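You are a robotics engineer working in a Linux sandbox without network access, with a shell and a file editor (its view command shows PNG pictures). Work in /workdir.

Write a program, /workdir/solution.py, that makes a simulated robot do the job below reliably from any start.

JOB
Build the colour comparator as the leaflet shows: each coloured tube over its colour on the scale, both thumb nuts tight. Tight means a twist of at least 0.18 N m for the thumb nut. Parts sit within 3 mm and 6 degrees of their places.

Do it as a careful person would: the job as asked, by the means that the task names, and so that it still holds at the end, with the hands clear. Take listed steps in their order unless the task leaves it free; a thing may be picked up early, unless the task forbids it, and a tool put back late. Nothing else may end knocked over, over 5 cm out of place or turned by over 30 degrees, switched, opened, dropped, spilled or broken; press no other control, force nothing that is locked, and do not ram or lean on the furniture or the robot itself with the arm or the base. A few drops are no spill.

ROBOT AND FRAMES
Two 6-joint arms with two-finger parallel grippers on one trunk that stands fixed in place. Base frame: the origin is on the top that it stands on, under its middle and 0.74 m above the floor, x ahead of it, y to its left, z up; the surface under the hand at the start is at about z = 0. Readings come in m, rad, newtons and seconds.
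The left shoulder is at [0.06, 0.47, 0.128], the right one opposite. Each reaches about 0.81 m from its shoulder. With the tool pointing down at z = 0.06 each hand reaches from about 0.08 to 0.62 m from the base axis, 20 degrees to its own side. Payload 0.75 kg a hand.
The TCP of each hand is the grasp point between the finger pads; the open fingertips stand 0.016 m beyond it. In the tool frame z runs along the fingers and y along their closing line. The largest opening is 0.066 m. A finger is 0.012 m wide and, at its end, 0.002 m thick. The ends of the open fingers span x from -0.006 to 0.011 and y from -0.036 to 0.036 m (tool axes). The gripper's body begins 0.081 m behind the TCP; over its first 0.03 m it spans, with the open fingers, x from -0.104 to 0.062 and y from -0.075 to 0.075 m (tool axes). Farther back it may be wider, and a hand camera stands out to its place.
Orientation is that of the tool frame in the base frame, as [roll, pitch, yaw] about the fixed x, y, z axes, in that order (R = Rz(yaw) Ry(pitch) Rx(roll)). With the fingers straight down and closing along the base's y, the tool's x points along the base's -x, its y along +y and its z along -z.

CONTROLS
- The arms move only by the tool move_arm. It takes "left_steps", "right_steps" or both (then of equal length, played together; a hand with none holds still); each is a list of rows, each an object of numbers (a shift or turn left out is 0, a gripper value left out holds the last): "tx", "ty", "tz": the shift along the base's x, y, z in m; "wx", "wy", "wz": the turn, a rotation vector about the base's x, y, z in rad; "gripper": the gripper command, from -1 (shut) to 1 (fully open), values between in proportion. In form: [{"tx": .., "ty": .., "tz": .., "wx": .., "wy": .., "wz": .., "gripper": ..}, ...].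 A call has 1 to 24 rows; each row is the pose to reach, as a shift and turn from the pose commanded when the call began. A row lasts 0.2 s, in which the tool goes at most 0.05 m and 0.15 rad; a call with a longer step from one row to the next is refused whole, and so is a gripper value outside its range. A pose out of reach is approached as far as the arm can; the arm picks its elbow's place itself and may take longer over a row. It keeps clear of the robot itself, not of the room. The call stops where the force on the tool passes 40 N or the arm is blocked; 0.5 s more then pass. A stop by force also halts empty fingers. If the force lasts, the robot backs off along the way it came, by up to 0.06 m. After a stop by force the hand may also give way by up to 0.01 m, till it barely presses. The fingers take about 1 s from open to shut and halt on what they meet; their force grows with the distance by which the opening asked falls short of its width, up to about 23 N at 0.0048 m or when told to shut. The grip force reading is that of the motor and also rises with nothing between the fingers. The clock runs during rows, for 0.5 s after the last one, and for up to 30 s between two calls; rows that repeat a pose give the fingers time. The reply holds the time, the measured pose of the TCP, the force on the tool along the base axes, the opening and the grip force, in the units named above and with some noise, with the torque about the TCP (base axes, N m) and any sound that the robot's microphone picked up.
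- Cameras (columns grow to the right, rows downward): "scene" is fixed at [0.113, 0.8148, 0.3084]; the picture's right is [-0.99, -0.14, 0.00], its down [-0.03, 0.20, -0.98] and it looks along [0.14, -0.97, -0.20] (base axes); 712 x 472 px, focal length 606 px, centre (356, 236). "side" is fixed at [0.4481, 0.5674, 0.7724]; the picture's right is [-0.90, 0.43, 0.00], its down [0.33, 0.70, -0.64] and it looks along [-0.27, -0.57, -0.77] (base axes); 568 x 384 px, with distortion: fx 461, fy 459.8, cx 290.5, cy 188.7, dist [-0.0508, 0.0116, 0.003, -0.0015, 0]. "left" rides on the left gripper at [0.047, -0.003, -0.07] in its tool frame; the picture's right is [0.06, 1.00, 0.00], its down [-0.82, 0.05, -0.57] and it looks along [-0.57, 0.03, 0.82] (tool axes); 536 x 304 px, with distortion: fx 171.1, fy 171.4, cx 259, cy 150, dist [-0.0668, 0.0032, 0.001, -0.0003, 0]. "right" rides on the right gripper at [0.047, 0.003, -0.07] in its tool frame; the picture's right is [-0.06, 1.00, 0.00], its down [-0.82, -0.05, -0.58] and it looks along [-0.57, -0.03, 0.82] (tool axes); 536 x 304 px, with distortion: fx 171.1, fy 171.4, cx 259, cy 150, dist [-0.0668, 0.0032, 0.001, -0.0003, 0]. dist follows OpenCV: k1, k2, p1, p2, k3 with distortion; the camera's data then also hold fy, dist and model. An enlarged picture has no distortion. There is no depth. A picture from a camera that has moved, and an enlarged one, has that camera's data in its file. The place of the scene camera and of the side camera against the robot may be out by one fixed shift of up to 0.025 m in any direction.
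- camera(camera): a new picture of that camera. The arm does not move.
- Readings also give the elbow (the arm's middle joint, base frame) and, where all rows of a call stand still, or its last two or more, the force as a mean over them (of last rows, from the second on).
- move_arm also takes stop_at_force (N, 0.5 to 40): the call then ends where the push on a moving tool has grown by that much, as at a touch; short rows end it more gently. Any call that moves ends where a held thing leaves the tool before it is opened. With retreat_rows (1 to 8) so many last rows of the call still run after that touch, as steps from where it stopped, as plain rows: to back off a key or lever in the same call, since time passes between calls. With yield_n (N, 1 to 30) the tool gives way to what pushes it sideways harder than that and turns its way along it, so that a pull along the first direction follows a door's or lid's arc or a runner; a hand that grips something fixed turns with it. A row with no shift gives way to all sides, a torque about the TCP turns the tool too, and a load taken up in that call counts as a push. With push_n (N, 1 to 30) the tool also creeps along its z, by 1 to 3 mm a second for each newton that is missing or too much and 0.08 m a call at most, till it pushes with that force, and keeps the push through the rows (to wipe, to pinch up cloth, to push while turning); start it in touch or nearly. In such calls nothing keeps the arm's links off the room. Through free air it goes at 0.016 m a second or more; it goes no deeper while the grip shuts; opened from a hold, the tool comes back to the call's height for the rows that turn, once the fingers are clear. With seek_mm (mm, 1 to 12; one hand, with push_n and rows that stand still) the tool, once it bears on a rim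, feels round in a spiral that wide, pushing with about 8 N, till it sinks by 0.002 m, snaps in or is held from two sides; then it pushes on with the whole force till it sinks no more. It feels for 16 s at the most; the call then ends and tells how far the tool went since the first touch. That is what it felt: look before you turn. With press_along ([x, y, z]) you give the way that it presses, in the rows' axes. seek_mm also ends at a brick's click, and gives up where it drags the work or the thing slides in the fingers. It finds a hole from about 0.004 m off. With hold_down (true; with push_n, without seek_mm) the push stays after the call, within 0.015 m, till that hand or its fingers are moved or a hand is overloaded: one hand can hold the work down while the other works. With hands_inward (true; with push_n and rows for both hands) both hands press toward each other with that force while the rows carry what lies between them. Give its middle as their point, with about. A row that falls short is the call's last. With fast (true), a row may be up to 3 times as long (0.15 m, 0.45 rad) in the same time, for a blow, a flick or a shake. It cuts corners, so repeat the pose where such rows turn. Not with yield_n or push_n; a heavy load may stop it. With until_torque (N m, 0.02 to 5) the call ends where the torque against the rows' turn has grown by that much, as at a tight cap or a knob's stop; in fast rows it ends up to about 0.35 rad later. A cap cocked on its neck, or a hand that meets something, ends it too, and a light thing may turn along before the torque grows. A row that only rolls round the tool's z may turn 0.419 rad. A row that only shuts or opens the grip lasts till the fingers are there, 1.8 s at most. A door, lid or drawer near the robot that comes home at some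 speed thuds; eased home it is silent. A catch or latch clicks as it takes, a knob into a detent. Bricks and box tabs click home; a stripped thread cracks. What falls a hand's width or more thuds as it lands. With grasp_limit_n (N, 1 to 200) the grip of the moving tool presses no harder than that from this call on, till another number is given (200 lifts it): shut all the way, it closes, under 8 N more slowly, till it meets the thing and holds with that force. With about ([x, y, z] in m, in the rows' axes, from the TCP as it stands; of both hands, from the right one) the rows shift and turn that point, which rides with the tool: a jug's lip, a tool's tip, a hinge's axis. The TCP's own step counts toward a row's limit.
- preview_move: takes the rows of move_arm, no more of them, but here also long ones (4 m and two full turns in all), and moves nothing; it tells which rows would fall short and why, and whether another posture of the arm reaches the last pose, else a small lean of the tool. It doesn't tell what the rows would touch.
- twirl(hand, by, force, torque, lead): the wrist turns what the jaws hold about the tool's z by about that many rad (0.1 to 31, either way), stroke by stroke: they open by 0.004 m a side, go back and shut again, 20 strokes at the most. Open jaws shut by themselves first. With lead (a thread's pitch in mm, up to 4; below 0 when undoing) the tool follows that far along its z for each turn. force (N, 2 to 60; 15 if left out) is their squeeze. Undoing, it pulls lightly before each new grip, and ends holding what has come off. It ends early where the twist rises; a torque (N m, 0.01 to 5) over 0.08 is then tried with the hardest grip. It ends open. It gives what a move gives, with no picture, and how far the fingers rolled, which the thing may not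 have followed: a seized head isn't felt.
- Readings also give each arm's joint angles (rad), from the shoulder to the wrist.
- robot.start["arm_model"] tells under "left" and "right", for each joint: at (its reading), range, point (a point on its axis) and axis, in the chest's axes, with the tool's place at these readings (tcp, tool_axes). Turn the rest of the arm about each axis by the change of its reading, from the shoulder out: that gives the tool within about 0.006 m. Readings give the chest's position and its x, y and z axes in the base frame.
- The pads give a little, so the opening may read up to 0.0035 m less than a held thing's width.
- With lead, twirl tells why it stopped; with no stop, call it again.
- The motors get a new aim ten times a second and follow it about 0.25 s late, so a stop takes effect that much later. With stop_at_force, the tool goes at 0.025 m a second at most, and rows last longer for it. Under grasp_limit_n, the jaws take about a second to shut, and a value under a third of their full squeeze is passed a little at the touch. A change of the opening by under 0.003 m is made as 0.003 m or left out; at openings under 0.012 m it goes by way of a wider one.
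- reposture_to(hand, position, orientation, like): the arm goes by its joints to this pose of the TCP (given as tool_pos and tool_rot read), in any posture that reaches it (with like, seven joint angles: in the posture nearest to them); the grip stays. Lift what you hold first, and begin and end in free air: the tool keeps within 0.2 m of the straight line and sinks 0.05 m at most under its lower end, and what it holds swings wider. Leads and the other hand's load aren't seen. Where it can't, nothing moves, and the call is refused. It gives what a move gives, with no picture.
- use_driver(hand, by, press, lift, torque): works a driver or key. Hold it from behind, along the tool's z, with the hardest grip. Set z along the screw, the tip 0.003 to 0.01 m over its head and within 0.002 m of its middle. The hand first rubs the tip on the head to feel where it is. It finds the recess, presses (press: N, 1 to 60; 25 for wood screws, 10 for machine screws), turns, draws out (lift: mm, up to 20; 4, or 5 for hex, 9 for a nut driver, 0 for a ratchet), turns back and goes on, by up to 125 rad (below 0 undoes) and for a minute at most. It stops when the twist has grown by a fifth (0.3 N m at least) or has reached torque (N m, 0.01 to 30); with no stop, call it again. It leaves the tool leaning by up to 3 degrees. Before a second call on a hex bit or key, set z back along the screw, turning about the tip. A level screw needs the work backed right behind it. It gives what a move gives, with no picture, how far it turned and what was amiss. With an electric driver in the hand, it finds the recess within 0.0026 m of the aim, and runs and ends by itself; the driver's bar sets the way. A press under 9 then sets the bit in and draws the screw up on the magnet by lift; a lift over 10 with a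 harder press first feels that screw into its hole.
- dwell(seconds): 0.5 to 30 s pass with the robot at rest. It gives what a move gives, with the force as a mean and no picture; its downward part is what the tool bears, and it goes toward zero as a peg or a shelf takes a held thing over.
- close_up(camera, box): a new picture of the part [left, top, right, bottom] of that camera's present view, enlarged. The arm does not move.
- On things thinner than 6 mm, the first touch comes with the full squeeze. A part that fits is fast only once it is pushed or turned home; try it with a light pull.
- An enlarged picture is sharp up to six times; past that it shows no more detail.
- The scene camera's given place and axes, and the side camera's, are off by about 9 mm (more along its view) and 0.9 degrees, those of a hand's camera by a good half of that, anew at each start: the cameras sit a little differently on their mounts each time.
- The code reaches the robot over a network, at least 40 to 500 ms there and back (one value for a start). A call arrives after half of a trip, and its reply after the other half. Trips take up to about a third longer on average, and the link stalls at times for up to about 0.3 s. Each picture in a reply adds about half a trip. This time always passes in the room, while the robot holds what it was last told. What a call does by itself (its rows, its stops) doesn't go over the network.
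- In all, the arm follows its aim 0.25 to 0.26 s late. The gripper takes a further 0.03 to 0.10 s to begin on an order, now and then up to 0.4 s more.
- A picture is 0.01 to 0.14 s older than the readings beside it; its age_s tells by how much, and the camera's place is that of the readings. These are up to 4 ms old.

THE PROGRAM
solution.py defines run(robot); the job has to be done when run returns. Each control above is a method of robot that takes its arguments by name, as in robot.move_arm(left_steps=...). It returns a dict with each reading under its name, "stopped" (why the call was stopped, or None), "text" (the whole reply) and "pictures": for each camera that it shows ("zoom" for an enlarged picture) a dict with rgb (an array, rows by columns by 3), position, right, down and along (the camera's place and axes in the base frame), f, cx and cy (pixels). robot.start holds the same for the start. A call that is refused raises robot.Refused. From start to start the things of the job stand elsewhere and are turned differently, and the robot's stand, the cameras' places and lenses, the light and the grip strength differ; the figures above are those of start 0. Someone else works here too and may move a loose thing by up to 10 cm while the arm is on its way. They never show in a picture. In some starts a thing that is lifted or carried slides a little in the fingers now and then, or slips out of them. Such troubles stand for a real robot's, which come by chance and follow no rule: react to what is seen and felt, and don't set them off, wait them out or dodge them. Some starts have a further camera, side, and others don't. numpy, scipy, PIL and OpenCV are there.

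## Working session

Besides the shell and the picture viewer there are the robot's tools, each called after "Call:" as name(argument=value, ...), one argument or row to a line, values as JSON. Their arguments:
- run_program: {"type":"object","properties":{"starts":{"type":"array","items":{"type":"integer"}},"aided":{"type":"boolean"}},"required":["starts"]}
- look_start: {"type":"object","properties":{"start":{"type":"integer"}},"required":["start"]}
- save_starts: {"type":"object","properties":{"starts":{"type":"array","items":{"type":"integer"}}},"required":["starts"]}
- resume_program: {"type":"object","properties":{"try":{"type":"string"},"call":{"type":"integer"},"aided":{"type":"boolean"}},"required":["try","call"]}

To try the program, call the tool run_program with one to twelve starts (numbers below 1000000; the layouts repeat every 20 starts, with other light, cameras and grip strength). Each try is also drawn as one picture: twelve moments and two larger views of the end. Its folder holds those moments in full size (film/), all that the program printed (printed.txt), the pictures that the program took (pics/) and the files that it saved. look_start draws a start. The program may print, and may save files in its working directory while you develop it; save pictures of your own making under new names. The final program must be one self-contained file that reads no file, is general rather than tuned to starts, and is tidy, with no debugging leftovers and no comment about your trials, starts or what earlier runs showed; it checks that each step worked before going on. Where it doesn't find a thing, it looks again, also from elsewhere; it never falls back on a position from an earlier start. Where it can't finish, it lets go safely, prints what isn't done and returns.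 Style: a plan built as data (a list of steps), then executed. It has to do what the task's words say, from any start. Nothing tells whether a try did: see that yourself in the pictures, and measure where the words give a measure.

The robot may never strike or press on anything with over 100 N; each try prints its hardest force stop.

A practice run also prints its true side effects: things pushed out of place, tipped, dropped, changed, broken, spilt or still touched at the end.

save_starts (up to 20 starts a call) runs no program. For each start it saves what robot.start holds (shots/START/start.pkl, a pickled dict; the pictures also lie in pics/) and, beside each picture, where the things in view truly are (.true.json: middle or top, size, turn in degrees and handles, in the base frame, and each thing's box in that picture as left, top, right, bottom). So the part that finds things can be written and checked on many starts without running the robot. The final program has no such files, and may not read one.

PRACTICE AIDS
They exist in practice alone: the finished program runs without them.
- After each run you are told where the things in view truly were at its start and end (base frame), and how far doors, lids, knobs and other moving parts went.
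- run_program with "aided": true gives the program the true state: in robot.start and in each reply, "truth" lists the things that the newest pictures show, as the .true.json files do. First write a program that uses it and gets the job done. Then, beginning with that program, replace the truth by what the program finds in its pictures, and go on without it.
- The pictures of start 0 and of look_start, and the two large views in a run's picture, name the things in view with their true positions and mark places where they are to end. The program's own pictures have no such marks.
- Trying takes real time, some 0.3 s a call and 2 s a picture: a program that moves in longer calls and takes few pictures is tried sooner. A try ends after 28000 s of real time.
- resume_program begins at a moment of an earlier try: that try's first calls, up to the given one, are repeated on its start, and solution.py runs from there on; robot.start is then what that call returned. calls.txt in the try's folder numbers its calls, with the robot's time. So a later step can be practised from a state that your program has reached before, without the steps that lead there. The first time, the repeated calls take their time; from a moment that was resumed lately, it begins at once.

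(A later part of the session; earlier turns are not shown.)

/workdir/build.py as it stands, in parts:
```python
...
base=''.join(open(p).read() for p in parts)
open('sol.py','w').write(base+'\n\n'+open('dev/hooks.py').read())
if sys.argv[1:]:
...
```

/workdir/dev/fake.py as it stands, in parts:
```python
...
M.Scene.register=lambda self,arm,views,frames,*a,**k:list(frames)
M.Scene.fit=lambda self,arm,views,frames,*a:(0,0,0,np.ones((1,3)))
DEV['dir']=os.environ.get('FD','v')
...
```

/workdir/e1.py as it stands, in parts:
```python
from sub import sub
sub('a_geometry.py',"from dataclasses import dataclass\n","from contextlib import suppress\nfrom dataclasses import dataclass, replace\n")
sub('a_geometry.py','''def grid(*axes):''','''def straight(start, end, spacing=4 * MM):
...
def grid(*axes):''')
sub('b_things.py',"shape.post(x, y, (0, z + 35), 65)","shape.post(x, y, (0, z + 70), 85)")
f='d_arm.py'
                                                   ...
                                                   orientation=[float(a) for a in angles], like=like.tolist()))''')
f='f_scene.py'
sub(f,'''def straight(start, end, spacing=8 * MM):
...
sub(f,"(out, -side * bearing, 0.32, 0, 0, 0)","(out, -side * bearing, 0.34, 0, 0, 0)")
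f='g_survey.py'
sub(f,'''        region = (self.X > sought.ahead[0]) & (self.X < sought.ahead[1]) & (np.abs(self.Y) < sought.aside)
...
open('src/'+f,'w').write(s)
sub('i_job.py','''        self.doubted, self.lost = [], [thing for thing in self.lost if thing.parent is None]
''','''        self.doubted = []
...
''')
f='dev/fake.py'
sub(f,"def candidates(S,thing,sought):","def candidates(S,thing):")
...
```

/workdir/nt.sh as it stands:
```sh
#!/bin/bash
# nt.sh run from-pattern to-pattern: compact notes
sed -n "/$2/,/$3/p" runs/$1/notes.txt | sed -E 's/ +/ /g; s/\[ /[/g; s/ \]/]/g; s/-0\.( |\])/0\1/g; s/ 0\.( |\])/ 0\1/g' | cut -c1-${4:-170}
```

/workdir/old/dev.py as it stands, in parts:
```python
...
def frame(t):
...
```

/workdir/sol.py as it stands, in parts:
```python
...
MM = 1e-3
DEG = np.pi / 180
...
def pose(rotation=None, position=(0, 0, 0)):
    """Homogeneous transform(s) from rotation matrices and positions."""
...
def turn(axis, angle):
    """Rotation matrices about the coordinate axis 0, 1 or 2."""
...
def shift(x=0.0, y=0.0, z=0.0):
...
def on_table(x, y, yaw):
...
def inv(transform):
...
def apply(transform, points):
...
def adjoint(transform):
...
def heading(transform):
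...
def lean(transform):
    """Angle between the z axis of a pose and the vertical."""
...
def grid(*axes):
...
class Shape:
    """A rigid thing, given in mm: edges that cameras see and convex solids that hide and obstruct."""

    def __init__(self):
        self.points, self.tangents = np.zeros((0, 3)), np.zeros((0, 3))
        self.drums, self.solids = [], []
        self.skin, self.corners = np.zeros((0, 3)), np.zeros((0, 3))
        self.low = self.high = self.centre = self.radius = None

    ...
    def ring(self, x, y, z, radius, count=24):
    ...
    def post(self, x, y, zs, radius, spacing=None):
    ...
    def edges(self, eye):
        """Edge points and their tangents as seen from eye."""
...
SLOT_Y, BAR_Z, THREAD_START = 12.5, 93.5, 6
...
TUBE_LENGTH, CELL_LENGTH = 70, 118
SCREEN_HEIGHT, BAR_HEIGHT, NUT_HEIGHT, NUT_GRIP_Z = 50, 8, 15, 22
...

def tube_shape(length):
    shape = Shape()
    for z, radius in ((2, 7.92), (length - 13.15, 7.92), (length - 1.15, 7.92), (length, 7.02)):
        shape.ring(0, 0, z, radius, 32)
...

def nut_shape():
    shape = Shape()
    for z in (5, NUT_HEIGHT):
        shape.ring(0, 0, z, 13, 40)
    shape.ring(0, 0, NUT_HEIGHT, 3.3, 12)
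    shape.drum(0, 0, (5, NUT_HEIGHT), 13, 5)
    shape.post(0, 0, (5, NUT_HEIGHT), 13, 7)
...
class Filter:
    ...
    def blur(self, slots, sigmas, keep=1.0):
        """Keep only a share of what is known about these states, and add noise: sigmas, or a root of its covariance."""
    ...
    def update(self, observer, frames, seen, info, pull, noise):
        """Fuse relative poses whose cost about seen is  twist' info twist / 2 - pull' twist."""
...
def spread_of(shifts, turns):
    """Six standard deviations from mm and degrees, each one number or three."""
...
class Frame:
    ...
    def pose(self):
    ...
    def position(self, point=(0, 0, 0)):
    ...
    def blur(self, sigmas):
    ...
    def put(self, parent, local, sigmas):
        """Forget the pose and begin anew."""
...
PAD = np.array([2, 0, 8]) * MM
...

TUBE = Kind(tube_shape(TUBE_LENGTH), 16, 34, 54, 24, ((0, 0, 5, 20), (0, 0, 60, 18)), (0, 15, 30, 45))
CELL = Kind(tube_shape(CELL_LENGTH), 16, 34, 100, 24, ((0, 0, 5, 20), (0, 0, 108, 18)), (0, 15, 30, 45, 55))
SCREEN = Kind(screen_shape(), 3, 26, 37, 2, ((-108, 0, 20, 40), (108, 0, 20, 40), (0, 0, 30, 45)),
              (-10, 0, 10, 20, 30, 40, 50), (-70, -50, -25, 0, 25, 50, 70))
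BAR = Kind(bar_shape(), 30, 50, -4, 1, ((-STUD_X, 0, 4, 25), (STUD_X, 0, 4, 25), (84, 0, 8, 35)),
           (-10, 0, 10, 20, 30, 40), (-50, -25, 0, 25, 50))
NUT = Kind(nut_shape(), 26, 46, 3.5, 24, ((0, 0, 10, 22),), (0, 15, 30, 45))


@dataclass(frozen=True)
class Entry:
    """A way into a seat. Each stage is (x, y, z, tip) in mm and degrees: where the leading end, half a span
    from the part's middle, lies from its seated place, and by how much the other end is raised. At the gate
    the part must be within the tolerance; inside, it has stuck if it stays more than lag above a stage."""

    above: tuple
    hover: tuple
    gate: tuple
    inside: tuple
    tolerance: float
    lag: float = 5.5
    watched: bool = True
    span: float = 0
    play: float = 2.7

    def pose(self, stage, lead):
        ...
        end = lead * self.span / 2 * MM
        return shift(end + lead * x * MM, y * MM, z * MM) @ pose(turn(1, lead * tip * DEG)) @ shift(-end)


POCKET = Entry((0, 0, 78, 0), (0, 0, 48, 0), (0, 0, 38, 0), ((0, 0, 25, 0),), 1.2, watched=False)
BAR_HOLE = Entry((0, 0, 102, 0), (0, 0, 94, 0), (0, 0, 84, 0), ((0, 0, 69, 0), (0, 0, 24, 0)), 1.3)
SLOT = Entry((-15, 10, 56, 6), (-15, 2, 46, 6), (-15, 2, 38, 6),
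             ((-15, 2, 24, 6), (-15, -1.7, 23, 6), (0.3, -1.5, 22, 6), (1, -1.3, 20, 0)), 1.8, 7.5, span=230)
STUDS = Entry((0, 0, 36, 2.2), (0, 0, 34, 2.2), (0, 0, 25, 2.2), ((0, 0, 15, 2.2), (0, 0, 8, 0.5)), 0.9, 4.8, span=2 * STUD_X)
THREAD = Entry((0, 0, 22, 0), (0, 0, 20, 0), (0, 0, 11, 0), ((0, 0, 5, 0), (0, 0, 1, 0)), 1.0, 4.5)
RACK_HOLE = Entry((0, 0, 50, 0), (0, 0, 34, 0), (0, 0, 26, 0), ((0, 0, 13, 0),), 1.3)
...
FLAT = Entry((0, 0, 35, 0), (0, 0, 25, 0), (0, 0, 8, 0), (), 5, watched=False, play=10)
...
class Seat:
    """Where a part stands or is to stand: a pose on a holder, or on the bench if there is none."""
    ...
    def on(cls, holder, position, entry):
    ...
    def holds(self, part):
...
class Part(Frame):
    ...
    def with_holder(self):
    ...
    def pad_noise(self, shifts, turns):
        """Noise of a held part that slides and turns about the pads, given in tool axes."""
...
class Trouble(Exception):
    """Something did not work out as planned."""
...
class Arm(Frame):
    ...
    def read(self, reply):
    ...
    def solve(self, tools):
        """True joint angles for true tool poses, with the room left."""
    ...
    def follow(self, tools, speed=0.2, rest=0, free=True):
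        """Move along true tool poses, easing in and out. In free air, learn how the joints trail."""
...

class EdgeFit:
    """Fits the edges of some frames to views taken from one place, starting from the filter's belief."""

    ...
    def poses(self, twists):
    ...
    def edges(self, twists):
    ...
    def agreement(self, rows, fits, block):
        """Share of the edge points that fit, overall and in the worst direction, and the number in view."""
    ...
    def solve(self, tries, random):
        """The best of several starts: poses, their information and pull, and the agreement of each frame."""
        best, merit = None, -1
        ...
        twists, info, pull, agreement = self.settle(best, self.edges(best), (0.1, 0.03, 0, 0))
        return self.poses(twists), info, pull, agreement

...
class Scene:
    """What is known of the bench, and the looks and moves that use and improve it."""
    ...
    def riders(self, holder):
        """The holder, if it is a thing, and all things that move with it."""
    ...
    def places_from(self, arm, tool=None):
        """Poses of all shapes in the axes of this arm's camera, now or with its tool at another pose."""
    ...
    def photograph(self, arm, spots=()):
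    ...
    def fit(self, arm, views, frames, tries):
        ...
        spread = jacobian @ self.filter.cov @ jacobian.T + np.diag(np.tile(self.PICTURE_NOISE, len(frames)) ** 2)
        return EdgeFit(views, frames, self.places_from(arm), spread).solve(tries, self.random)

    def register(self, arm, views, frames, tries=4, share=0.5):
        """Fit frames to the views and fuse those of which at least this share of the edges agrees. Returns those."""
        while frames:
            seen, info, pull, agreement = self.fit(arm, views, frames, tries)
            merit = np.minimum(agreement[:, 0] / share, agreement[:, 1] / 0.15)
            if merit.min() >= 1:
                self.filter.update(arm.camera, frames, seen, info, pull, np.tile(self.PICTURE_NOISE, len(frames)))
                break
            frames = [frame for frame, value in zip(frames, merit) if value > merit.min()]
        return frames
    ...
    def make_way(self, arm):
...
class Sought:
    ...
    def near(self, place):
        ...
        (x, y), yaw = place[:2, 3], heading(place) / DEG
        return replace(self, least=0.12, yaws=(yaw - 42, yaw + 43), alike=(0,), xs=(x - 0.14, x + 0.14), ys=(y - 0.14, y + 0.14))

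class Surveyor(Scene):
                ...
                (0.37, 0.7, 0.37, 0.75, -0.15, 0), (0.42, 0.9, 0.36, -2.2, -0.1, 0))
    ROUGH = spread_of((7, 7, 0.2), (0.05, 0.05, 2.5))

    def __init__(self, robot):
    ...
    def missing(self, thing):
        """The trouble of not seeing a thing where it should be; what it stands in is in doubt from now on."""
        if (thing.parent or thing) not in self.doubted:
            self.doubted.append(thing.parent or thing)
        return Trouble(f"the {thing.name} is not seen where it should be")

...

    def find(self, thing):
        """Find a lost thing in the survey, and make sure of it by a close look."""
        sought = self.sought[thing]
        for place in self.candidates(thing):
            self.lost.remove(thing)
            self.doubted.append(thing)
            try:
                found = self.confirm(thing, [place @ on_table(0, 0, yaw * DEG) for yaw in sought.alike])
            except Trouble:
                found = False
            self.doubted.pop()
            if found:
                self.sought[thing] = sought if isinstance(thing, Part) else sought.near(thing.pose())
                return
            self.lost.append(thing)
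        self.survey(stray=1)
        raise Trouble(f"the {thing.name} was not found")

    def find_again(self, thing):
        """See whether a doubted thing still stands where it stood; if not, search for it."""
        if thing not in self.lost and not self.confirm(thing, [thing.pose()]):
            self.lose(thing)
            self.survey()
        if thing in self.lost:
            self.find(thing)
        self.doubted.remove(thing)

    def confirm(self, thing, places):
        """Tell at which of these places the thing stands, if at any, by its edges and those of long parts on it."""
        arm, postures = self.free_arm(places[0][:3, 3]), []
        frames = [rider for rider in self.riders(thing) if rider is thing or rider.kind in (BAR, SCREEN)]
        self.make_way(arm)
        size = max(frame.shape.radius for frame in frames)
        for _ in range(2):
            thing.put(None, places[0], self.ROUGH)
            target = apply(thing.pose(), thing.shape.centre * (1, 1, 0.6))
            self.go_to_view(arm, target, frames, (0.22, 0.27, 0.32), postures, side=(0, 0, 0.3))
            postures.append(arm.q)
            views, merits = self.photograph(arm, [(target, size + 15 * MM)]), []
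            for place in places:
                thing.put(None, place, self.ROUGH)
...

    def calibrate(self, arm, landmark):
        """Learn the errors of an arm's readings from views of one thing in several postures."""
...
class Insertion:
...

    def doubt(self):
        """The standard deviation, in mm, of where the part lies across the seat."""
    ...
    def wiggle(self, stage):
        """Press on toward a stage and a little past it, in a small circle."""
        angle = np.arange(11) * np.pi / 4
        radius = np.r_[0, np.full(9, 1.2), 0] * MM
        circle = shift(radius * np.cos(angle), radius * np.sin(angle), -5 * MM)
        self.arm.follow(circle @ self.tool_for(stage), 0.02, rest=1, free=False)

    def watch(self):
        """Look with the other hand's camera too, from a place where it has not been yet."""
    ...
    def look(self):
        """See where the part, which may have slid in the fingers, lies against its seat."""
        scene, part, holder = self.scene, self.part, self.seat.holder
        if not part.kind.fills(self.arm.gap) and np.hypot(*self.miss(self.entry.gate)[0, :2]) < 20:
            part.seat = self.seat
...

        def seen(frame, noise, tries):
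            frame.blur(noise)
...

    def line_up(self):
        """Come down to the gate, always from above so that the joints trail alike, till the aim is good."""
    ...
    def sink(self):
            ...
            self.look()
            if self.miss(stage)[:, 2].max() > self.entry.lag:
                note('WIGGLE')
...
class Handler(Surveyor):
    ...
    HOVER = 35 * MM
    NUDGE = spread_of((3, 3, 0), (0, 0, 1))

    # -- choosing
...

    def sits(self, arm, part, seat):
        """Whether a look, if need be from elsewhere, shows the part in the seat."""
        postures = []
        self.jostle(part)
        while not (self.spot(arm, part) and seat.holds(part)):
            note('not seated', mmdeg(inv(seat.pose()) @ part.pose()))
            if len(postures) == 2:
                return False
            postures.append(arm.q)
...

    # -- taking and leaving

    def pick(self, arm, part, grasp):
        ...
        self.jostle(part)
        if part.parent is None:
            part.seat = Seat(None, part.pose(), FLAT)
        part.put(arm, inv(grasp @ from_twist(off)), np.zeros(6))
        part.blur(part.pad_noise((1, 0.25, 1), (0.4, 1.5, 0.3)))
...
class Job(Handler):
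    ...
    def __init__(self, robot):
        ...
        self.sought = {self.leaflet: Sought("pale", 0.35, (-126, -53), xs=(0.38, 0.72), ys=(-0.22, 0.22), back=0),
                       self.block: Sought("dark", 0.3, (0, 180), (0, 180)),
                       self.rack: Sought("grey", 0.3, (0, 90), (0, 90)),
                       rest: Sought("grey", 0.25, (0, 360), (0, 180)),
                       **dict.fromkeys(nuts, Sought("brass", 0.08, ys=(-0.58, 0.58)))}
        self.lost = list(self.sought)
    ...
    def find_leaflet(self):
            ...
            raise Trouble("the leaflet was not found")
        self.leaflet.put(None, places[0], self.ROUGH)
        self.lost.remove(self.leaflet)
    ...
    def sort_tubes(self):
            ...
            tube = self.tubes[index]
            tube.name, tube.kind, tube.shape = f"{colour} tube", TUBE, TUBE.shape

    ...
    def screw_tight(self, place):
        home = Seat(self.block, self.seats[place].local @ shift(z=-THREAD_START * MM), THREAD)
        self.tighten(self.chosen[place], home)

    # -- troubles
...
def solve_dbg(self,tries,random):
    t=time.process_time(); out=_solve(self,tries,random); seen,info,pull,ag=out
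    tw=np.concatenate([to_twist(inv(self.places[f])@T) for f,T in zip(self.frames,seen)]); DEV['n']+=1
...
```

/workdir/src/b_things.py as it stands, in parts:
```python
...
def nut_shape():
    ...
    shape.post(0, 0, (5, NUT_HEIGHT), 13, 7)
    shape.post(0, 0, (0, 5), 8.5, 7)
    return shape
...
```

```bash
cd /workdir && ./nt.sh 023_start70 '\[159\] miss' 'STEP put the red' 140 | head -40; cat sub.py
```

```text
[159] miss (-15, -1.7, 23, 6) [1.64 2.3 1.96 1.65 1.92 1.87] lean 0.0 sd 0.20
[159] miss (-15, -1.7, 23, 6) [1.64 2.3 1.96 1.65 1.92 1.87] lean 0.0 sd 0.20
[167] fit 47 0.0s comparator block 0.77/0.64/323 d[0 -0.1 -0.2 0 0 0]
[167] fit 48 0.1s comparator block 0.72/0.58/1211 d[0 -0.2 0 -0.1 0 0.1]
[167] fit 49 0.0s screen 0.91/0.48/197 d[-0.1 -0.1 1.1 -0.1 -0.2 0.1]
[167] fit 50 0.1s screen 0.68/0.39/337 d[0.4 0.2 -0.7 0.1 -0.4 0]
[167] miss (0.3, -1.5, 22, 6) [12.45 9.58 -3.87 12.45 4.12 -3.22] lean 0.5 sd 0.20
[167] miss (0.3, -1.5, 22, 6) [12.45 9.58 -3.87 12.45 4.12 -3.22] lean 0.5 sd 0.20
[175] fit 51 0.1s comparator block 0.68/0.54/285 d[-0.7 0.8 -0.7 0.2 0.1 -0.1]
[175] fit 52 0.2s comparator block 0.72/0.61/1147 d[-0.1 -0.1 0.2 -0.2 0.1 0.1]
[175] fit 53 0.0s screen 0.78/0.63/198 d[-1.4 -0.1 0.3 0 1.3 -0.1]
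[175] fit 54 0.1s screen 0.29/0.04/284 d[-0.3 -0.1 0.8 0 0.6 -0.1]
[175] miss (1, -1.3, 20, 0) [6.54 1.61 8.75 6.7 0.9 0.22] lean 2.1 sd 0.68
[175] WIGGLE
[183] fit 55 0.1s comparator block 0.67/0.55/274 d[0. 0 -0.1 0 0 0]
[183] fit 56 0.1s comparator block 0.69/0.54/1060 d[-0.3 0 0.1 -0.2 0.1 0]
[183] fit 57 0.0s screen 0.73/0.62/197 d[-1.4 -0.2 0.3 0 1.4 -0.1]
[183] fit 58 0.0s screen 0.23/0.08/269 d[-0.5 -0.2 2. 0 1.3 -0.1]
[183] miss (1, -1.3, 20, 0) [3.5 1.38 0.51 3.58 0.74 -5.47] lean 1.5 sd 0.91
[192] fit 59 0.3s comparator block 0.72/0.54/381 d[-0.1 0.6 -0.3 0 0 0] | screen 0.48/0.14/182 d[0.7 -1.4 -1.2 2.2 -0.1 -0.3]
[192] fit 60 0.2s comparator block 0.66/0.54/459 d[-0.1 0.6 -0.4 0.1 0 -0.1]
[192] fit 61 0.5s comparator block 0.73/0.54/383 d[0. 0 0. 0 0 0] | screen 0.55/0.18/179 d[1.5 -0.1 -1.7 4.2 -0.1 -0.2]
[192] seated [1.5 -0.16 -1.74 4.19 -0.11 -0.26]
[192] STEP put the red tube over its colour
def sub(p,a,b,n=1):
    p=p if '/' in p else 'src/'+p
    s=open(p).read(); assert s.count(a)>=1,(p,a); assert n!=1 or s.count(a)==1,('multiple',p,a); open(p,'w').write(s.replace(a,b))
```

```bash
cd /workdir && cp -r src src_v023 && cat > e2.py <<'EOF'
from sub import sub
# shapes
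sub('a_geometry.py','''    """A rigid thing, given in mm: edges that cameras see and convex solids that hide and obstruct."""

    def __init__(self):
''','''    """A rigid thing, given in mm: edges that cameras see and convex solids that hide and obstruct.
    Clarity is how well its edges must agree with a picture before it counts as recognised."""

    def __init__(self, clarity=0.58):
        self.clarity = clarity
''')
sub('b_things.py','''def tube_shape(length):
    shape = Shape()
''','''def tube_shape(length, clarity):
    shape = Shape(clarity)
''')
sub('b_things.py','''def nut_shape():
    shape = Shape()
    for z in (5, NUT_HEIGHT):
        shape.ring(0, 0, z, 13, 40)
''','''def nut_shape():
    shape = Shape(0.7)
    for z in (5, NUT_HEIGHT):
        shape.ring(0, 0, z, 13, 40)
    shape.ring(0, 0, 0, 8.5, 24)
''')
sub('c_parts.py','tube_shape(TUBE_LENGTH)','tube_shape(TUBE_LENGTH, 0.58)')
sub('c_parts.py','tube_shape(CELL_LENGTH)','tube_shape(CELL_LENGTH, 0.46)')
sub('dev/hooks.py','tube_shape(CELL_LENGTH)','CELL.shape')
sub('dev/hooks.py','tube_shape(TUBE_LENGTH)','TUBE.shape')
sub('c_parts.py','((0, 0, 10, 22),), (0, 15, 30, 45))','((0, 0, 10, 22),), (0, 15, -20, 30, 45))')
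# entries
sub('c_parts.py','''    the part must be within the tolerance; inside, it has stuck if it stays more than lag above a stage."""''',
'''    the part must be within the tolerance; inside, it has stuck if it stays more than lag above a stage.
    Seated, it lies within play of its place."""''')
sub('c_parts.py','''@ pose(turn(1, lead * tip * DEG)) @ shift(-end)

''','''@ pose(turn(1, lead * tip * DEG)) @ shift(-end)

    def stops(self):
        """Poses in which a part may have stuck on its way in, with either end at any height."""
        heights = np.arange(0, self.gate[2], 10.5)
        return [self.pose((0, 0, lead, np.arctan2(other - lead, self.span) / DEG), 1)
                for lead, other in zip(*grid(heights, heights)) if self.span or lead == other]

''')
sub('c_parts.py','(-15, -1.7, 23, 6)','(-15, -2.7, 23, 6)')
# registering
sub('f_scene.py','''        return EdgeFit(views, frames, self.places_from(arm), spread).solve(tries, self.random)
''','''        return EdgeFit(views, frames, self.places_from(arm), spread).solve(tries, self.random)

    def fuse(self, arm, frames, fit):
        self.filter.update(arm.camera, frames, fit.poses, fit.info, fit.pull, np.tile(self.PICTURE_NOISE, len(frames)))
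''')
sub('f_scene.py','''            seen, info, pull, agreement = self.fit(arm, views, frames, tries)
            merit = np.minimum(agreement[:, 0] / share, agreement[:, 1] / 0.15)
            if merit.min() >= 1:
                self.filter.update(arm.camera, frames, seen, info, pull, np.tile(self.PICTURE_NOISE, len(frames)))
                break
''','''            fit = self.fit(arm, views, frames, tries)
            needed = np.maximum(share, [frame.shape.clarity - 0.08 for frame in frames])
            merit = np.minimum(fit.agreement[:, 0] / needed, fit.agreement[:, 1] / (needed - 0.35))
            if merit.min() >= 1:
                self.fuse(arm, frames, fit)
                break
''')
sub('e_vision.py','''class EdgeFit:
''','''@dataclass(frozen=True)
class Fit:
    """Poses in a camera's axes, their information and pull, and the agreement of each with the pictures."""

    poses: list
    info: np.ndarray
    pull: np.ndarray
    agreement: np.ndarray

    @property
    def clarity(self):
        return self.agreement[:, :2].mean(1) @ self.agreement[:, 2] / max(self.agreement[:, 2].sum(), 1)


class EdgeFit:
''')
sub('e_vision.py','''        """The best of several starts: poses, their information and pull, and the agreement of each frame."""''','''        """The best fit from several starts."""''')
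sub('e_vision.py','return self.poses(twists), info, pull, agreement','return Fit(self.poses(twists), info, pull, agreement)')
sub('dev/hooks.py','seen,info,pull,ag=out','seen,ag=out.poses,out.agreement')
sub('dev/fake.py','(0,0,0,np.ones((1,3)))','Fit(0,0,0,np.ones((1,3)))\nM.Scene.fuse=lambda *a:None')
# finding
sub('g_survey.py','''@dataclass(frozen=True)
class Sought:
    """How a thing shows in the top view: its cue, the least score, the range of its turn (degrees), the
    turns that look alike from afar, the part of the bench where it may stand, and up to which y of its
    own its outline can be seen."""

    cue: str
    least: float
    yaws: tuple = (0, 1)
    alike: tuple = (0,)
''','''def turned(*yaws):
    """Guesses (pose, spread) for a thing that stands flat on the bench, turned by one of these angles in degrees."""
    return tuple((on_table(0, 0, yaw * DEG), spread_of((15, 12, 0.2), (0.05, 0.05, 4))) for yaw in yaws)


def toppled(shape):
    """Guesses for a nut: flat on the bench, leaning on something, tipped onto its hub's rim, on edge, or upside down."""
    guesses = [(np.eye(4), spread_of((8, 8, 0.2), 0.05))]
    for tilt, count in ((0, 1), (48, 8), (90, 8), (180, 1)):
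        for yaw in np.arange(count) * 2 * np.pi / count:
            place = pose(turn(2, yaw) @ turn(1, tilt * DEG)) @ shift(*-shape.centre)
            guesses.append((shift(z=-apply(place, shape.corners)[:, 2].min()) @ place, spread_of((7, 7, 5), (12, 12, 0.05))))
    return tuple(guesses)


@dataclass(frozen=True)
class Sought:
    """How a thing shows in the top view: its cue, the least score, the range of its turn (degrees), the
    guesses that look alike from afar, the part of the bench where it may stand, and up to which y of its
    own its outline can be seen."""

    cue: str
    least: float
    yaws: tuple = (0, 1)
    alike: tuple = turned(0)
''')
sub('g_survey.py','alike=(0,), xs=(x - 0.14, x + 0.14), ys=(y - 0.14, y + 0.14))','alike=turned(0),\n                       xs=(x - 0.14, x + 0.14), ys=(y - 0.14, y + 0.14))')
sub('g_survey.py','''    ROUGH = spread_of((7, 7, 0.2), (0.05, 0.05, 2.5))
''','''    NUDGE = spread_of((3, 3, 0), (0, 0, 1))
''')
sub('h_handling.py','''    NUDGE = spread_of((3, 3, 0), (0, 0, 1))
''','')
sub('g_survey.py','''        """The trouble of not seeing a thing where it should be; what it stands in is in doubt from now on."""
        if (thing.parent or thing) not in self.doubted:
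            self.doubted.append(thing.parent or thing)
''','''        """The trouble of not seeing a thing where it should be; it is in doubt from now on, as is what it stands in."""
        self.doubted += [frame for frame in (thing.parent, thing) if frame and frame not in self.doubted]
''')
s=open('src/g_survey.py').read()
a=s.index('    def find(self, thing):'); b=s.index('    def calibrate(')
s=s[:a]+'''    def find(self, thing):
        """Find a lost thing in the survey, and make sure of it by a close look."""
        for place in self.candidates(thing):
            self.lost.remove(thing)
            self.doubted.append(thing)
            try:
                found = self.confirm_at(thing, place)
            except Trouble:
                found = False
            self.doubted.pop()
            if found:
                return
            self.lost.append(thing)
        self.survey(stray=1)
        raise Trouble(f"the {thing.name} was not found")

    def find_again(self, thing):
        """See whether a doubted thing still stands where it stood. If not, and it shows from above, search for it."""
        if thing not in self.lost:
            if thing.parent is None:
                found = self.confirm_at(thing, on_table(*thing.position()[:2], heading(thing.pose())))
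            else:
                found = self.confirm_in(thing, thing.seat)
            if not found and thing in self.sought:
                self.lose(thing)
                self.survey()
        if thing in self.lost:
            self.find(thing)
        self.doubted.remove(thing)

    def confirm_at(self, thing, place):
        """Whether the thing is seen on the bench at about this place."""
        sought = self.sought[thing]
        if isinstance(thing, Part):
            thing.seat = Seat(None, place, FLAT)
        found = self.confirm(thing, None, [(place @ local, spread) for local, spread in sought.alike])
        if found and not isinstance(thing, Part):
            self.sought[thing] = sought.near(thing.pose())
        return found

    def confirm_in(self, part, seat):
        """Whether the part is seen in the seat, or stuck on its way in."""
        stuck = [(seat.local @ stop, spread_of((2, 2, 4), (3, 3, 1))) for stop in seat.entry.stops()]
        return self.confirm(part, seat.holder, [(seat.local, part.kind.seated)] + stuck)

    def confirm(self, thing, parent, guesses):
        """Take up that guess (pose on the parent, spread) from which the edges of the thing, and of long parts
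        on it, fit best. The first guess is favoured, and stays if two views show none. Tells whether one did."""
        thing.put(parent, *guesses[0])
        target = apply(thing.pose(), thing.shape.centre * (1, 1, 0.6))
        frames = [rider for rider in self.riders(thing) if rider is thing or rider.kind in (BAR, SCREEN)]
        spots = thing.spots() if parent else [(target, max(frame.shape.radius for frame in frames) + 25 * MM)]
        arm, postures = self.free_arm(target), []
        self.make_way(arm)
        for _ in range(2):
            self.go_to_view(arm, target, frames + [parent] * bool(parent), (0.22, 0.27, 0.32), postures, side=(0, 0, 0.3))
            postures.append(arm.q)
            views, fits = self.photograph(arm, spots), []
            if parent:
                parent.blur(self.NUDGE)
                self.register(arm, views, [parent], 16)
            for guess in guesses:
                thing.put(parent, *guess)
                fits.append(self.fit(arm, views, frames, max(160 // (len(guesses) + 1), 10)))
            best = np.argmax([fit.clarity - 0.05 * (fit is not fits[0]) for fit in fits])
            note('confirm', thing.name, best, np.array([fit.clarity for fit in fits]))
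            if fits[best].clarity > thing.shape.clarity:
                thing.put(parent, *guesses[best])
                self.fuse(arm, frames, fits[best])
                return True
            thing.put(parent, *guesses[0])
        return False

'''+s[b:]
open('src/g_survey.py','w').write(s)
sub('i_job.py','''Sought("dark", 0.3, (0, 180), (0, 180))''','''Sought("dark", 0.3, (0, 180), turned(0, 180))''')
sub('i_job.py','''Sought("grey", 0.3, (0, 90), (0, 90))''','''Sought("grey", 0.3, (0, 90), turned(0, 90))''')
sub('i_job.py','''Sought("grey", 0.25, (0, 360), (0, 180))''','''Sought("grey", 0.25, (0, 360), turned(0, 180))''')
sub('i_job.py','''Sought("brass", 0.08, ys=(-0.58, 0.58))''','''Sought("brass", 0.08, alike=toppled(NUT.shape), ys=(-0.58, 0.58))''')
sub('i_job.py','self.leaflet.put(None, places[0], self.ROUGH)','self.leaflet.put(None, places[0], np.zeros(6))')
sub('i_job.py','''        home = Seat(self.block, self.seats[place].local @ shift(z=-THREAD_START * MM), THREAD)
        self.tighten(self.chosen[place], home)
''','''        nut, seat = self.chosen[place], self.seats[place]
        if nut.parent is not self.block:
            self.transfer(nut, seat)
        self.tighten(nut, replace(seat, local=seat.local @ shift(z=-THREAD_START * MM)))
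''')
# handling
s=open('src/h_handling.py').read()
a=s.index('    def sits(self'); b=s.index('    # -- taking and leaving')
s=s[:a]+'''    def sits(self, arm, part, seat):
        """Whether the part is seen in the seat: a round one at a glance from where the arm is, else on a closer search."""
        self.jostle(part)
        glance = part.kind.round and part in self.look(arm, part.with_holder(), part.spots(), tries=8, share=0.62)
        note('seated', glance, mmdeg(inv(seat.pose()) @ part.pose()))
        return glance and seat.holds(part) or self.confirm_in(part, seat) and seat.holds(part)

'''+s[b:]
open('src/h_handling.py','w').write(s)
sub('h_handling.py','''        if part.parent is None:
            part.seat = Seat(None, part.pose(), FLAT)
''','''        if part.parent is None:
            part.seat = Seat(None, on_table(*part.position()[:2], 0), FLAT)
''')
sub('h_handling.py','''        """See where the part, which may have slid in the fingers, lies against its seat."""
        scene, part, holder = self.scene, self.part, self.seat.holder
''','''        """See where the part lies against its seat. Where a camera disagrees, see if it has slid far in the fingers."""
        scene, part, holder = self.scene, self.part, self.seat.holder
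''')
s=open('src/h_handling.py').read()
a=s.index('        def seen(frame, noise, tries):'); b=s.index('    def line_up(self):')
s=s[:a]+'''        def seeing(frame, noise, cameras=self.cameras, **options):
            frame.blur(noise)
            return [eyes for eyes in cameras if scene.register(eyes, shots[eyes], [frame], **options)]

        if holder and not (seeing(holder, spread_of((0.15, 0.15, 0), (0, 0, 0.05))) or seeing(holder, scene.NUDGE, tries=16)):
            raise scene.missing(holder)
        agreed = seeing(part, part.pad_noise((0.7, 0.03, 0.7), (0.03, 0.7, 0.03)))
        if len(agreed) < len(self.cameras):
            before = part.local, scene.filter.state.copy(), scene.filter.cov.copy()
            anew = seeing(part, part.pad_noise((4, 0.03, 4), (0.03, 5, 0.03)), sorted(self.cameras, key=agreed.count),
                          tries=24, share=0.6 if agreed else 0.5)
            note('ANEW', len(agreed), len(anew))
            if len(anew) <= len(agreed):
                part.local, scene.filter.state, scene.filter.cov = before
            if not agreed + anew:
                raise Trouble(f"the {part.name} is not seen in the fingers")

'''+s[b:]
open('src/h_handling.py','w').write(s)
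sub('h_handling.py','''    def doubt(self):''','''    def stuck(self, stage):
        """Whether the part has stayed above a stage, or its leading end beside it."""
        miss = self.miss(stage)
        return miss[:, 2].max() > self.entry.lag or np.abs(miss[int(self.lead > 0), :2]).max() > self.entry.play

    def doubt(self):''')
sub('h_handling.py','''        """Press on toward a stage and a little past it, in a small circle."""
        angle = np.arange(11) * np.pi / 4
        radius = np.r_[0, np.full(9, 1.2), 0] * MM
        circle = shift(radius * np.cos(angle), radius * np.sin(angle), -5 * MM)
        self.arm.follow(circle @ self.tool_for(stage), 0.02, rest=1, free=False)
''','''        """Press on toward a stage and a little past it, in a small circle."""
        past = self.seat.pose()[:3, :3] @ -np.clip(self.miss(stage)[int(self.lead > 0)], -2, 2) * MM
        angle = np.arange(11) * np.pi / 4
        radius = np.r_[0, np.full(9, 1.2), 0] * MM
        circle = shift(past[0] + radius * np.cos(angle), past[1] + radius * np.sin(angle), 2.5 * past[2])
        self.arm.follow(circle @ self.tool_for(stage), 0.02, rest=1, free=False)
''')
sub('h_handling.py','if self.miss(stage)[:, 2].max() > self.entry.lag:','if self.stuck(stage):',2)
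EOF
python3 e2.py && python3 build.py main && cat > t11.py <<'EOF'
from sol import *
DEV.update(draw=False,dir='v')
rng=np.random.default_rng(0)
run='runs/023_start70'; F={r['n']:r for r in old_fits(run)}
for n in (54,58):
    E=old_fit(run,F[n],at_seen=False); part=E.frames[0]; 
    fing=[T for f,T in E.places.items() if f.name=='finger'][2:]; tool=[T for f,T in E.places.items() if f.name in('left','right')][0]
    root=adjoint(inv(inv(tool)@E.places[part])@shift(*PAD))*spread_of((4,.03,4),(.03,5,.03)); E.spread=E.spread+root@root.T
    f=E.solve(24,rng); print(n,f.agreement,mmdeg(inv(E.places[part])@f.poses[0]))
# nut: hub ring
for run in ('runs/023_start51','runs/023_start57'):
    out=[]
    for rec in old_fits(run):
        if rec['places'][rec['frames'][-1]][0]=='thumb nut': out.append((*rec['ag'][-1],*old_fit(run,rec).solve(2,rng).agreement[-1]))
    out=np.array(out); print(np.percentile(out,[3,10,50],axis=0))
run='runs/023_start58'; F={r['n']:r for r in old_fits(run)}
for n in (193,195,222,224,227):
    E=old_fit(run,F[n],at_seen=False); part=E.frames[-1]; base=E.places[part]
    stand=[T for f,T in E.places.items() if f.name==''][0]; w=inv(stand)@base; base=stand@on_table(*w[:2,3],0); res=[]
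    t=time.process_time()
    for local,sp in toppled(NUT.shape):
        E.places[part]=base@local; E.spread=np.diag(sp**2)+np.diag(spread_of(1,.3)**2); f=E.solve(10,rng); res.append((f.clarity,inv(stand)@f.poses[0]))
    c=np.array([r[0] for r in res]); T=res[c.argmax()][1]; print(n,c,'lean %.0f'%(lean(T)/DEG),T[:3,3]/MM,'%.1fs'%(time.process_time()-t))
EOF
OMP_NUM_THREADS=1 python3 t11.py; python3 tw.py 023_start58 680 830 nut | head -20
```

```text
54 [[  0.93   0.84 285.  ]] [-1.93 -0.09 -1.6  -0.    3.56 -0.09]
58 [[  0.89   0.4  223.  ]] [-16.4   -0.02   0.18  -0.04   7.6    0.1 ]
[[  0.1    0.04  52.     0.16   0.05  58.  ]
 [  0.83   0.76 104.     0.78   0.69 102.  ]
 [  0.93   0.9  165.     0.93   0.89 164.  ]]
[[  0.8    0.8   52.     0.75   0.68  60.  ]
 [  0.89   0.81  98.     0.89   0.81  98.  ]
 [  0.95   0.92 164.     0.94   0.92 164.  ]]
193 [0.93 0.93 0.92 0.83 0.91 0.41 0.62 0.6  0.6  0.56 0.28 0.41 0.3  0.31 0.36 0.38 0.18 0.29 0.63] lean 0 [ 245.41 -155.84   -1.8 ] 1.5s
195 [0.4  0.56 0.54 0.39 0.27 0.48 0.18 0.15 0.2  0.95 0.32 0.22 0.12 0.28 0.27 0.24 0.32 0.94 0.37] lean 48 [ 241.67 -164.79    4.24] 1.7s
222 [0.73 0.42 0.43 0.31 0.92 0.82 0.34 0.34 0.35 0.4  0.31 0.31 0.31 0.37 0.24 0.28 0.39 0.37 0.26] lean 25 [ 143.08 -225.37    0.81] 1.7s
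224 [0.41 0.89 0.83 0.88 0.9  0.85 0.9  0.8  0.85 0.9  0.28 0.32 0.84 0.3  0.34 0.36 0.37 0.37 0.65] lean 19 [ 141.7  -222.4     3.01] 1.4s
227 [0.41 0.95 0.31 0.92 0.94 0.92 0.15 0.39 0.42 0.41 0.32 0.3  0.34 0.32 0.2  0.23 0.32 0.25 0.34] lean 25 [ 144.17 -223.82    2.89] 1.6s
680:(142, 137, 109, 0) 680:(250, -152, 8, 0) 696:(251, -164, 11, 47) 704:(253, -164, 36, 53) 711:(134, -134, 136, 45) 717:(135, -130, 127, 44) 723:(134, -130, 125, 44) 736:(260, -162, 43, 53) 757:(149, -220, 10, 25)
```

```bash
cd /workdir && cat > e3.py <<'EOF'
from sub import sub
sub('h_handling.py','''        past = self.seat.pose()[:3, :3] @ -np.clip(self.miss(stage)[int(self.lead > 0)], -2, 2) * MM
        angle = np.arange(11) * np.pi / 4
        radius = np.r_[0, np.full(9, 1.2), 0] * MM
        circle = shift(past[0] + radius * np.cos(angle), past[1] + radius * np.sin(angle), 2.5 * past[2])
''','''        x, y, z = self.seat.pose()[:3, :3] @ np.clip(self.lag(stage), (-2, -2, 0), (2, 2, 5)) * MM
        angle = np.arange(11) * np.pi / 4
        radius = np.r_[0, np.full(9, 1.2), 0] * MM
        circle = shift(radius * np.cos(angle) - x, radius * np.sin(angle) - y, -z)
''')
sub('h_handling.py','''    def stuck(self, stage):
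        """Whether the part has stayed above a stage, or its leading end beside it."""
        miss = self.miss(stage)
        return miss[:, 2].max() > self.entry.lag or np.abs(miss[int(self.lead > 0), :2]).max() > self.entry.play
''','''    def lag(self, stage):
        """By how many mm the leading end has stayed beside a stage, and either end above it."""
        miss = self.miss(stage)
        return np.r_[miss[int(self.lead > 0), :2], miss[:, 2].max()]

    def stuck(self, stage):
        lag = self.lag(stage)
        return lag[2] > self.entry.lag or np.abs(lag[:2]).max() > self.entry.play
''')
EOF
python3 e3.py && python3 build.py main && cat > t12.py <<'EOF'
from sol import *
DEV.update(draw=False,dir='v')
rng=np.random.default_rng(0); ims=[]
run='runs/023_start58'; F={r['n']:r for r in old_fits(run)}
for n in (195,):
    E=old_fit(run,F[n],at_seen=False); part=E.frames[-1]; base=E.places[part]
    stand=[T for f,T in E.places.items() if f.name==''][0]; w=inv(stand)@base; base=stand@on_table(*w[:2,3],0); res=[]
    for local,sp in toppled(NUT.shape):
        E.places[part]=base@local; E.spread=np.diag(sp**2)+np.diag(spread_of(1,.3)**2); f=E.solve(10,rng); res.append((f.clarity,f.poses[0]))
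    T=max(res,key=lambda r:r[0])[1]; E.places[part]=T
    ims.append(overlay(E.views[-1],[(T,E.edges(np.zeros(6))[0])]))
run='runs/023_start51'; k=0
for rec in old_fits(run):
    if rec['places'][rec['frames'][-1]][0]=='thumb nut' and rec['ag'][-1][0]>0.7:
        E=old_fit(run,rec); f=E.solve(2,rng)
        if f.agreement[-1][0]<rec['ag'][-1][0]-0.06 and k<3:
            k+=1; part=E.frames[-1]; E.places[part]=f.poses[-1]; ims.append(overlay(E.views[-1],[(f.poses[-1],E.edges(np.zeros(6*len(E.frames)))[-1])]))
ims=[cv2.resize(i,(700,400)) for i in ims]; ims+=[ims[0]*0]*(4-len(ims))
cv2.imwrite('v/a.png',np.vstack([np.hstack(ims[:2]),np.hstack(ims[2:4])]))
EOF
OMP_NUM_THREADS=1 python3 t12.py
```

```text
(no output)
```

View /workdir/v/a.png

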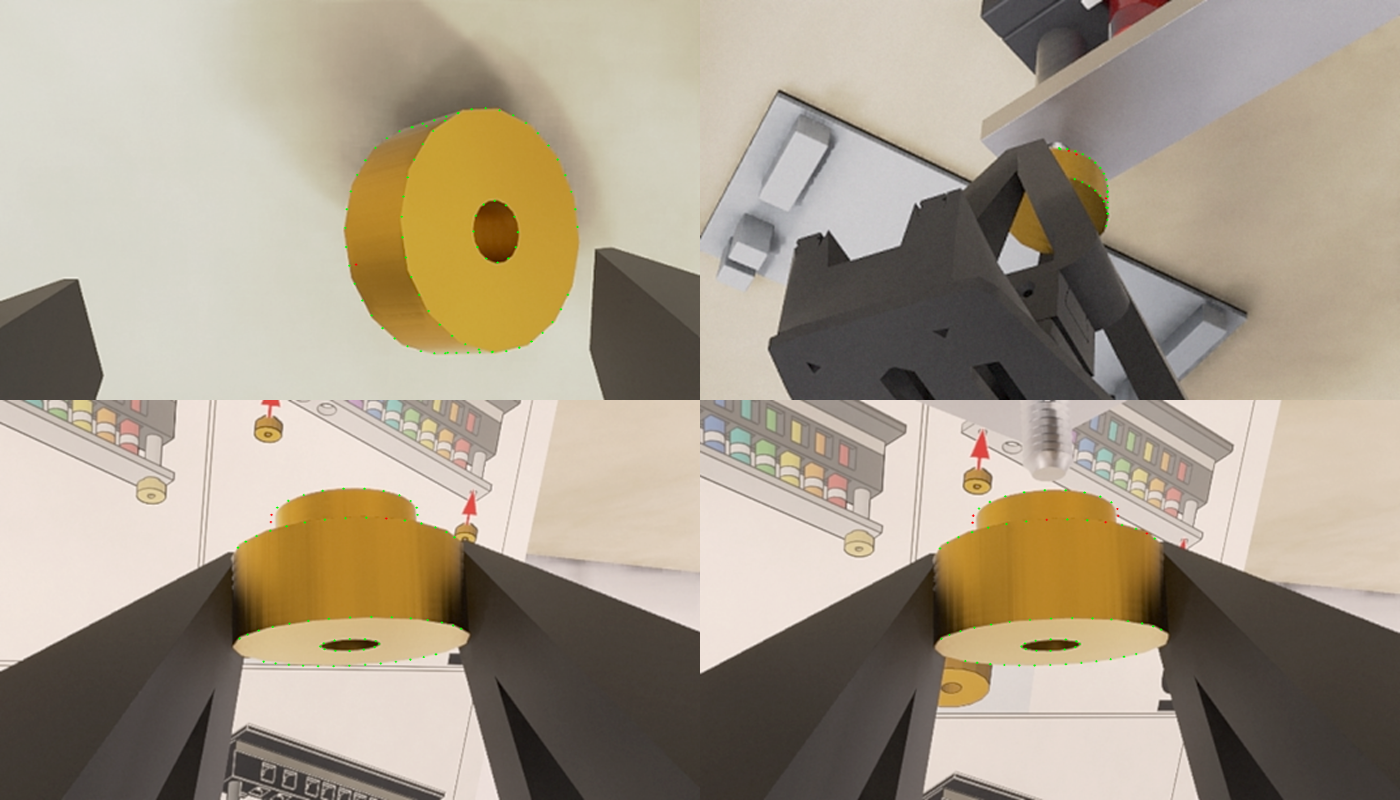

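```bash
cd /workdir && python3 - <<'EOF'
from sub import sub
sub('b_things.py','shape.ring(0, 0, 0, 8.5, 24)','shape.ring(0, 0, 0, 8, 24)')
sub('b_things.py','shape.post(0, 0, (0, 5), 8.5, 7)','shape.post(0, 0, (0, 5), 8.2, 7)')
EOF
python3 build.py main && OMP_NUM_THREADS=1 python3 t11.py | sed -n 3,8p; cat lay.py | head -30; (time ./fakeall.sh $(seq 0 19)) 2>&1 | cut -c1-260
```

```text
[[  0.1    0.04  52.     0.14   0.07  54.  ]
 [  0.83   0.76 104.     0.83   0.78 102.  ]
 [  0.93   0.9  165.     0.93   0.9  164.  ]]
[[  0.8    0.8   52.     0.78   0.8   60.  ]
 [  0.89   0.81  98.     0.9    0.83  98.  ]
 [  0.95   0.92 164.     0.94   0.92 164.  ]]
import json,glob,pickle,numpy as np
for s in range(20):
    d=pickle.load(open(f'shots/{s}/start.pkl','rb'))
    T={}
    for f in glob.glob(f'shots/{s}/pics/*.true.json'):
        for t in json.load(open(f))['things']:
            T[(t['name'],tuple(t['centre']))]=t
    print('==',s,list(d['pictures']), 'scene',d['pictures']['scene']['position'],d['pictures']['scene']['f'],d['pictures']['scene']['rgb'].shape, 'hand',d['pictures']['left']['f'],d['pictures']['left']['rgb'].shape, 'shoulder',d['arm_model']['left']['point'][1],d['chest position'])
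    for k,t in sorted(T.items()):
        if 'standard' in k[0] and 'red' not in k[0]: continue
        print('   ',t['name'],t['centre'],t['size'],t['yaw'],t['foot_top_z'],[ (a,t[a]) for a in t if a not in('name','centre','size','yaw','foot_top_z','box','tilt')])

0: v4 v1 scr/R/1.7@2. red/L/1.5 ora/L/1.4 yel/L/1.5 gre/L/1.5 tea/L15/1.8 blu/L15/1.8 pur/L15/1.9 top/R/1.2@-2. thu/R15/2.0 TL thu/R20/2.1 TR lon/L30/1.5 lon/L45/3.6
2: v4 v2 scr/R/1.7@2. red/L30/2.4 ora/L15/2.3 yel/L15/2.1 gre/L15/1.7 tea/L15/1.6 blu/L15/1.6 pur/L/1.5 top/R/1.2@2. thu/R/1.7 TR thu/R15/2.0 TL lon/L15/0.7 lon/L15/0.9
4: v4 v1 scr/R/1.7@2. red/L/1.4 ora/L/1.4 yel/L/1.4 gre/L15/1.6 tea/L15/1.6 blu/L30/2.2 pur/L30/2.3 top/R/1.2@-2. thu/R/1.7 TL thu/R20/2.1 TR lon/R45/2.4 lon/L55/4.1
6: v4 v23 !!no arm can bring the screen to its place!! red/L/0.7 ora/L/0.8 yel/L/0.7 gre/L/0.8 tea/L/0.7 blu/L/0.7 pur/L/0.7 top/L10/3.7@0.58 thu/L30/2.8 TL thu/R20/2.2 !!no arm has room to turn the nut!! lon/L15/0.6 lon/L15/1.0
8: v4 v22 scr/R/1.8@2. red/L/1.4 ora/L/1.4 yel/L/1.4 gre/L/1.5 tea/L15/1.6 blu/L15/1.6 pur/L15/1.9 top/R/1.2@-2. thu/R/1.7 TL thu/R20/2.6 TR lon/L30/1.8 lon/R45/2.8
10: v4 v4 scr/R/1.8@2. red/L/1.5 ora/L/1.4 yel/L/1.4 gre/L/1.4 tea/L/1.3 blu/L/1.3 pur/L/1.3 top/R/1.3@-2. thu/R/1.7 TR thu/R20/3.9 TL lon/L/0.5 lon/L/0.6
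12: v4 v7 scr/R/1.7@2. red/L/1.4 ora/L/1.4 yel/L/1.4 gre/L/1.4 tea/L/1.4 blu/L15/1.5 pur/L15/1.5 top/R/1.2@-2. thu/L15/2.0 TL thu/R/1.7 TR lon/L30/1.3 lon/R45/2.6
14: v4 v3 scr/R/1.8@2. red/L15/2.0 ora/L15/2.5 yel/L15/2.1 gre/L/1.6 tea/L/1.5 blu/L15/1.7 pur/L/1.6 top/R/1.3@2. thu/R/1.7 TR thu/R30/2.7 TL lon/L/0.6 lon/L/0.9
16: v4 v22 scr/R/1.7@2. red/L30/2.5 ora/L30/2.3 yel/L15/2.7 gre/L15/1.7 tea/L15/1.6 blu/L/1.3 pur/L/1.3 top/R/1.3@-2. thu/R/1.7 TR thu/R15/2.0 TL lon/L/0.5 lon/L/0.8
18: v4 v23 scr/R/1.7@2. red/L/1.4 ora/L30/3.1 yel/L/1.3 gre/L/1.4 tea/L/1.3 blu/L/1.3 pur/L30/3.4 top/R/1.2@-2. thu/L/1.7 TL thu/R/1.7 TR lon/L15/0.7 lon/L30/1.7

1: v4 v3 scr/R/1.7@2. red/L/1.4 ora/L/1.4 yel/L/1.4 gre/L/1.4 tea/L/1.5 blu/L15/1.5 pur/L15/1.6 top/R/1.2@-2. thu/R15/2.0 TL thu/R/1.7 TR lon/L30/1.6 lon/R45/2.6
3: v4 v12 scr/R/1.7@2. red/L/1.4 ora/L/1.5 yel/L/1.4 gre/L/1.5 tea/L/1.5 blu/L15/1.7 pur/L15/1.6 top/R/1.2@-2. thu/R20/2.2 TL thu/R/1.7 TR lon/L30/1.3 lon/R45/2.8
5: v4 v22 scr/R30/2.7@-2.27 red/L/1.4 ora/L/1.4 yel/L/1.4 gre/L/1.4 tea/L/1.3 blu/L/1.3 pur/L/1.3 top/R30/2.2@2.27 thu/L20/2.4 TL thu/R/1.7 TL lon/L/0.5 lon/L/0.6
7: v4 v6 scr/R/1.7@2. red/L/1.4 ora/L/1.4 yel/L/1.4 gre/L/1.4 tea/L/1.3 blu/L/1.3 pur/L/1.3 top/R/1.2@-2. thu/R20/2.3 TL thu/R/1.7 TR lon/L15/0.6 lon/L15/0.9
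9: v4 v23 scr/R10/1.9@3.36 red/L/1.4 ora/L/1.4 yel/L/1.3 gre/L/1.4 tea/L/1.4 blu/L15/1.5 pur/L15/1.6 top/R/1.2@-2. thu/L/1.8 TL thu/R/1.7 TR lon/L30/1.4 lon/L45/2.9
11: v4 v2 scr/R/1.7@2. red/L30/2.4 ora/L30/2.4 yel/L15/2.0 gre/L15/1.6 tea/L15/1.6 blu/L/1.4 pur/L/1.4 top/R/1.2@2. thu/R/1.7 TR thu/R20/3.6 TL lon/L/0.5 lon/L/0.6
13: v4 v27 scr/R/1.7@2. red/L30/2.3 ora/L15/1.8 yel/L15/2.0 gre/L15/1.6 tea/L15/1.6 blu/L/1.5 pur/L/1.4 top/R/1.2@-2. thu/R15/2.0 TR thu/R/1.7 TR lon/L15/0.6 lon/L15/0.9
15: v4 v3 scr/R/1.7@2. red/L15/1.8 ora/L15/1.7 yel/L/1.5 gre/L/1.5 tea/L/1.4 blu/L/1.3 pur/L/1.3 top/R/2.2@2. thu/R/1.9 TR thu/L15/2.0 TL lon/L/0.5 lon/L/0.6
17: v4 v7 scr/R10/2.0@3.36 red/L/1.4 ora/L/2.0 yel/L/1.3 gre/L/1.4 tea/L/1.3 blu/L/1.3 pur/L/1.4 top/R/1.4@2. thu/R30/2.7 TL thu/R/1.7 TR lon/L30/1.3 lon/L30/1.6
19: v4 v22 scr/R/1.7@2. red/L15/1.6 ora/L15/1.8 yel/L15/2.1 gre/L15/1.8 tea/L15/1.7 blu/L15/1.6 pur/L15/1.6 top/R/1.2@-2. thu/R/1.8 TR thu/R15/2.0 TR lon/L15/0.7 lon/L30/1.7

real	4m51.035s
user	9m17.109s
sys	0m7.616s
```

Call:
look_start(
  start=6,
)

```text
t: 0.0
left_tool_pos: [0.2828, 0.2133, 0.2979]
left_tool_rot: [3.131, -0.009, 3.14]
left_ft_force: [-0.3, 0.2, -0.7]
left_moment: [0.01, -0.02, 0.01]
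left_finger_gap: 0.066
left_grasp_force: 0.0
left_joint angles: [0.857, -0.03, 0.0, 1.372, 0.0, 1.813, 0.855]
left_elbow: [0.0931, 0.4321, 0.43]
right_tool_pos: [0.2896, -0.0017, 0.2268]
right_tool_rot: [-3.134, -0.003, -3.138]
right_ft_force: [0.6, 1.0, 0.8]
right_moment: [-0.04, 0.04, 0.0]
right_finger_gap: 0.066
right_grasp_force: 0.1
right_joint angles: [1.115, 0.752, 0.0, 0.407, 0.002, 1.991, 1.112]
right_elbow: [0.1689, -0.2471, 0.3061]
chest position: [0.0001, -0.0, 0.1281]
chest axes: [[1.0, -0.0002, 0.0], [0.0002, 1.0, 0.0], [0.0, 0.0, 1.0]]
pictures: runs/024_start6/pics/000_scene.png, runs/024_start6/pics/000_right.png, runs/024_start6/pics/000_left.png, runs/024_start6/pics/000_side.png
```

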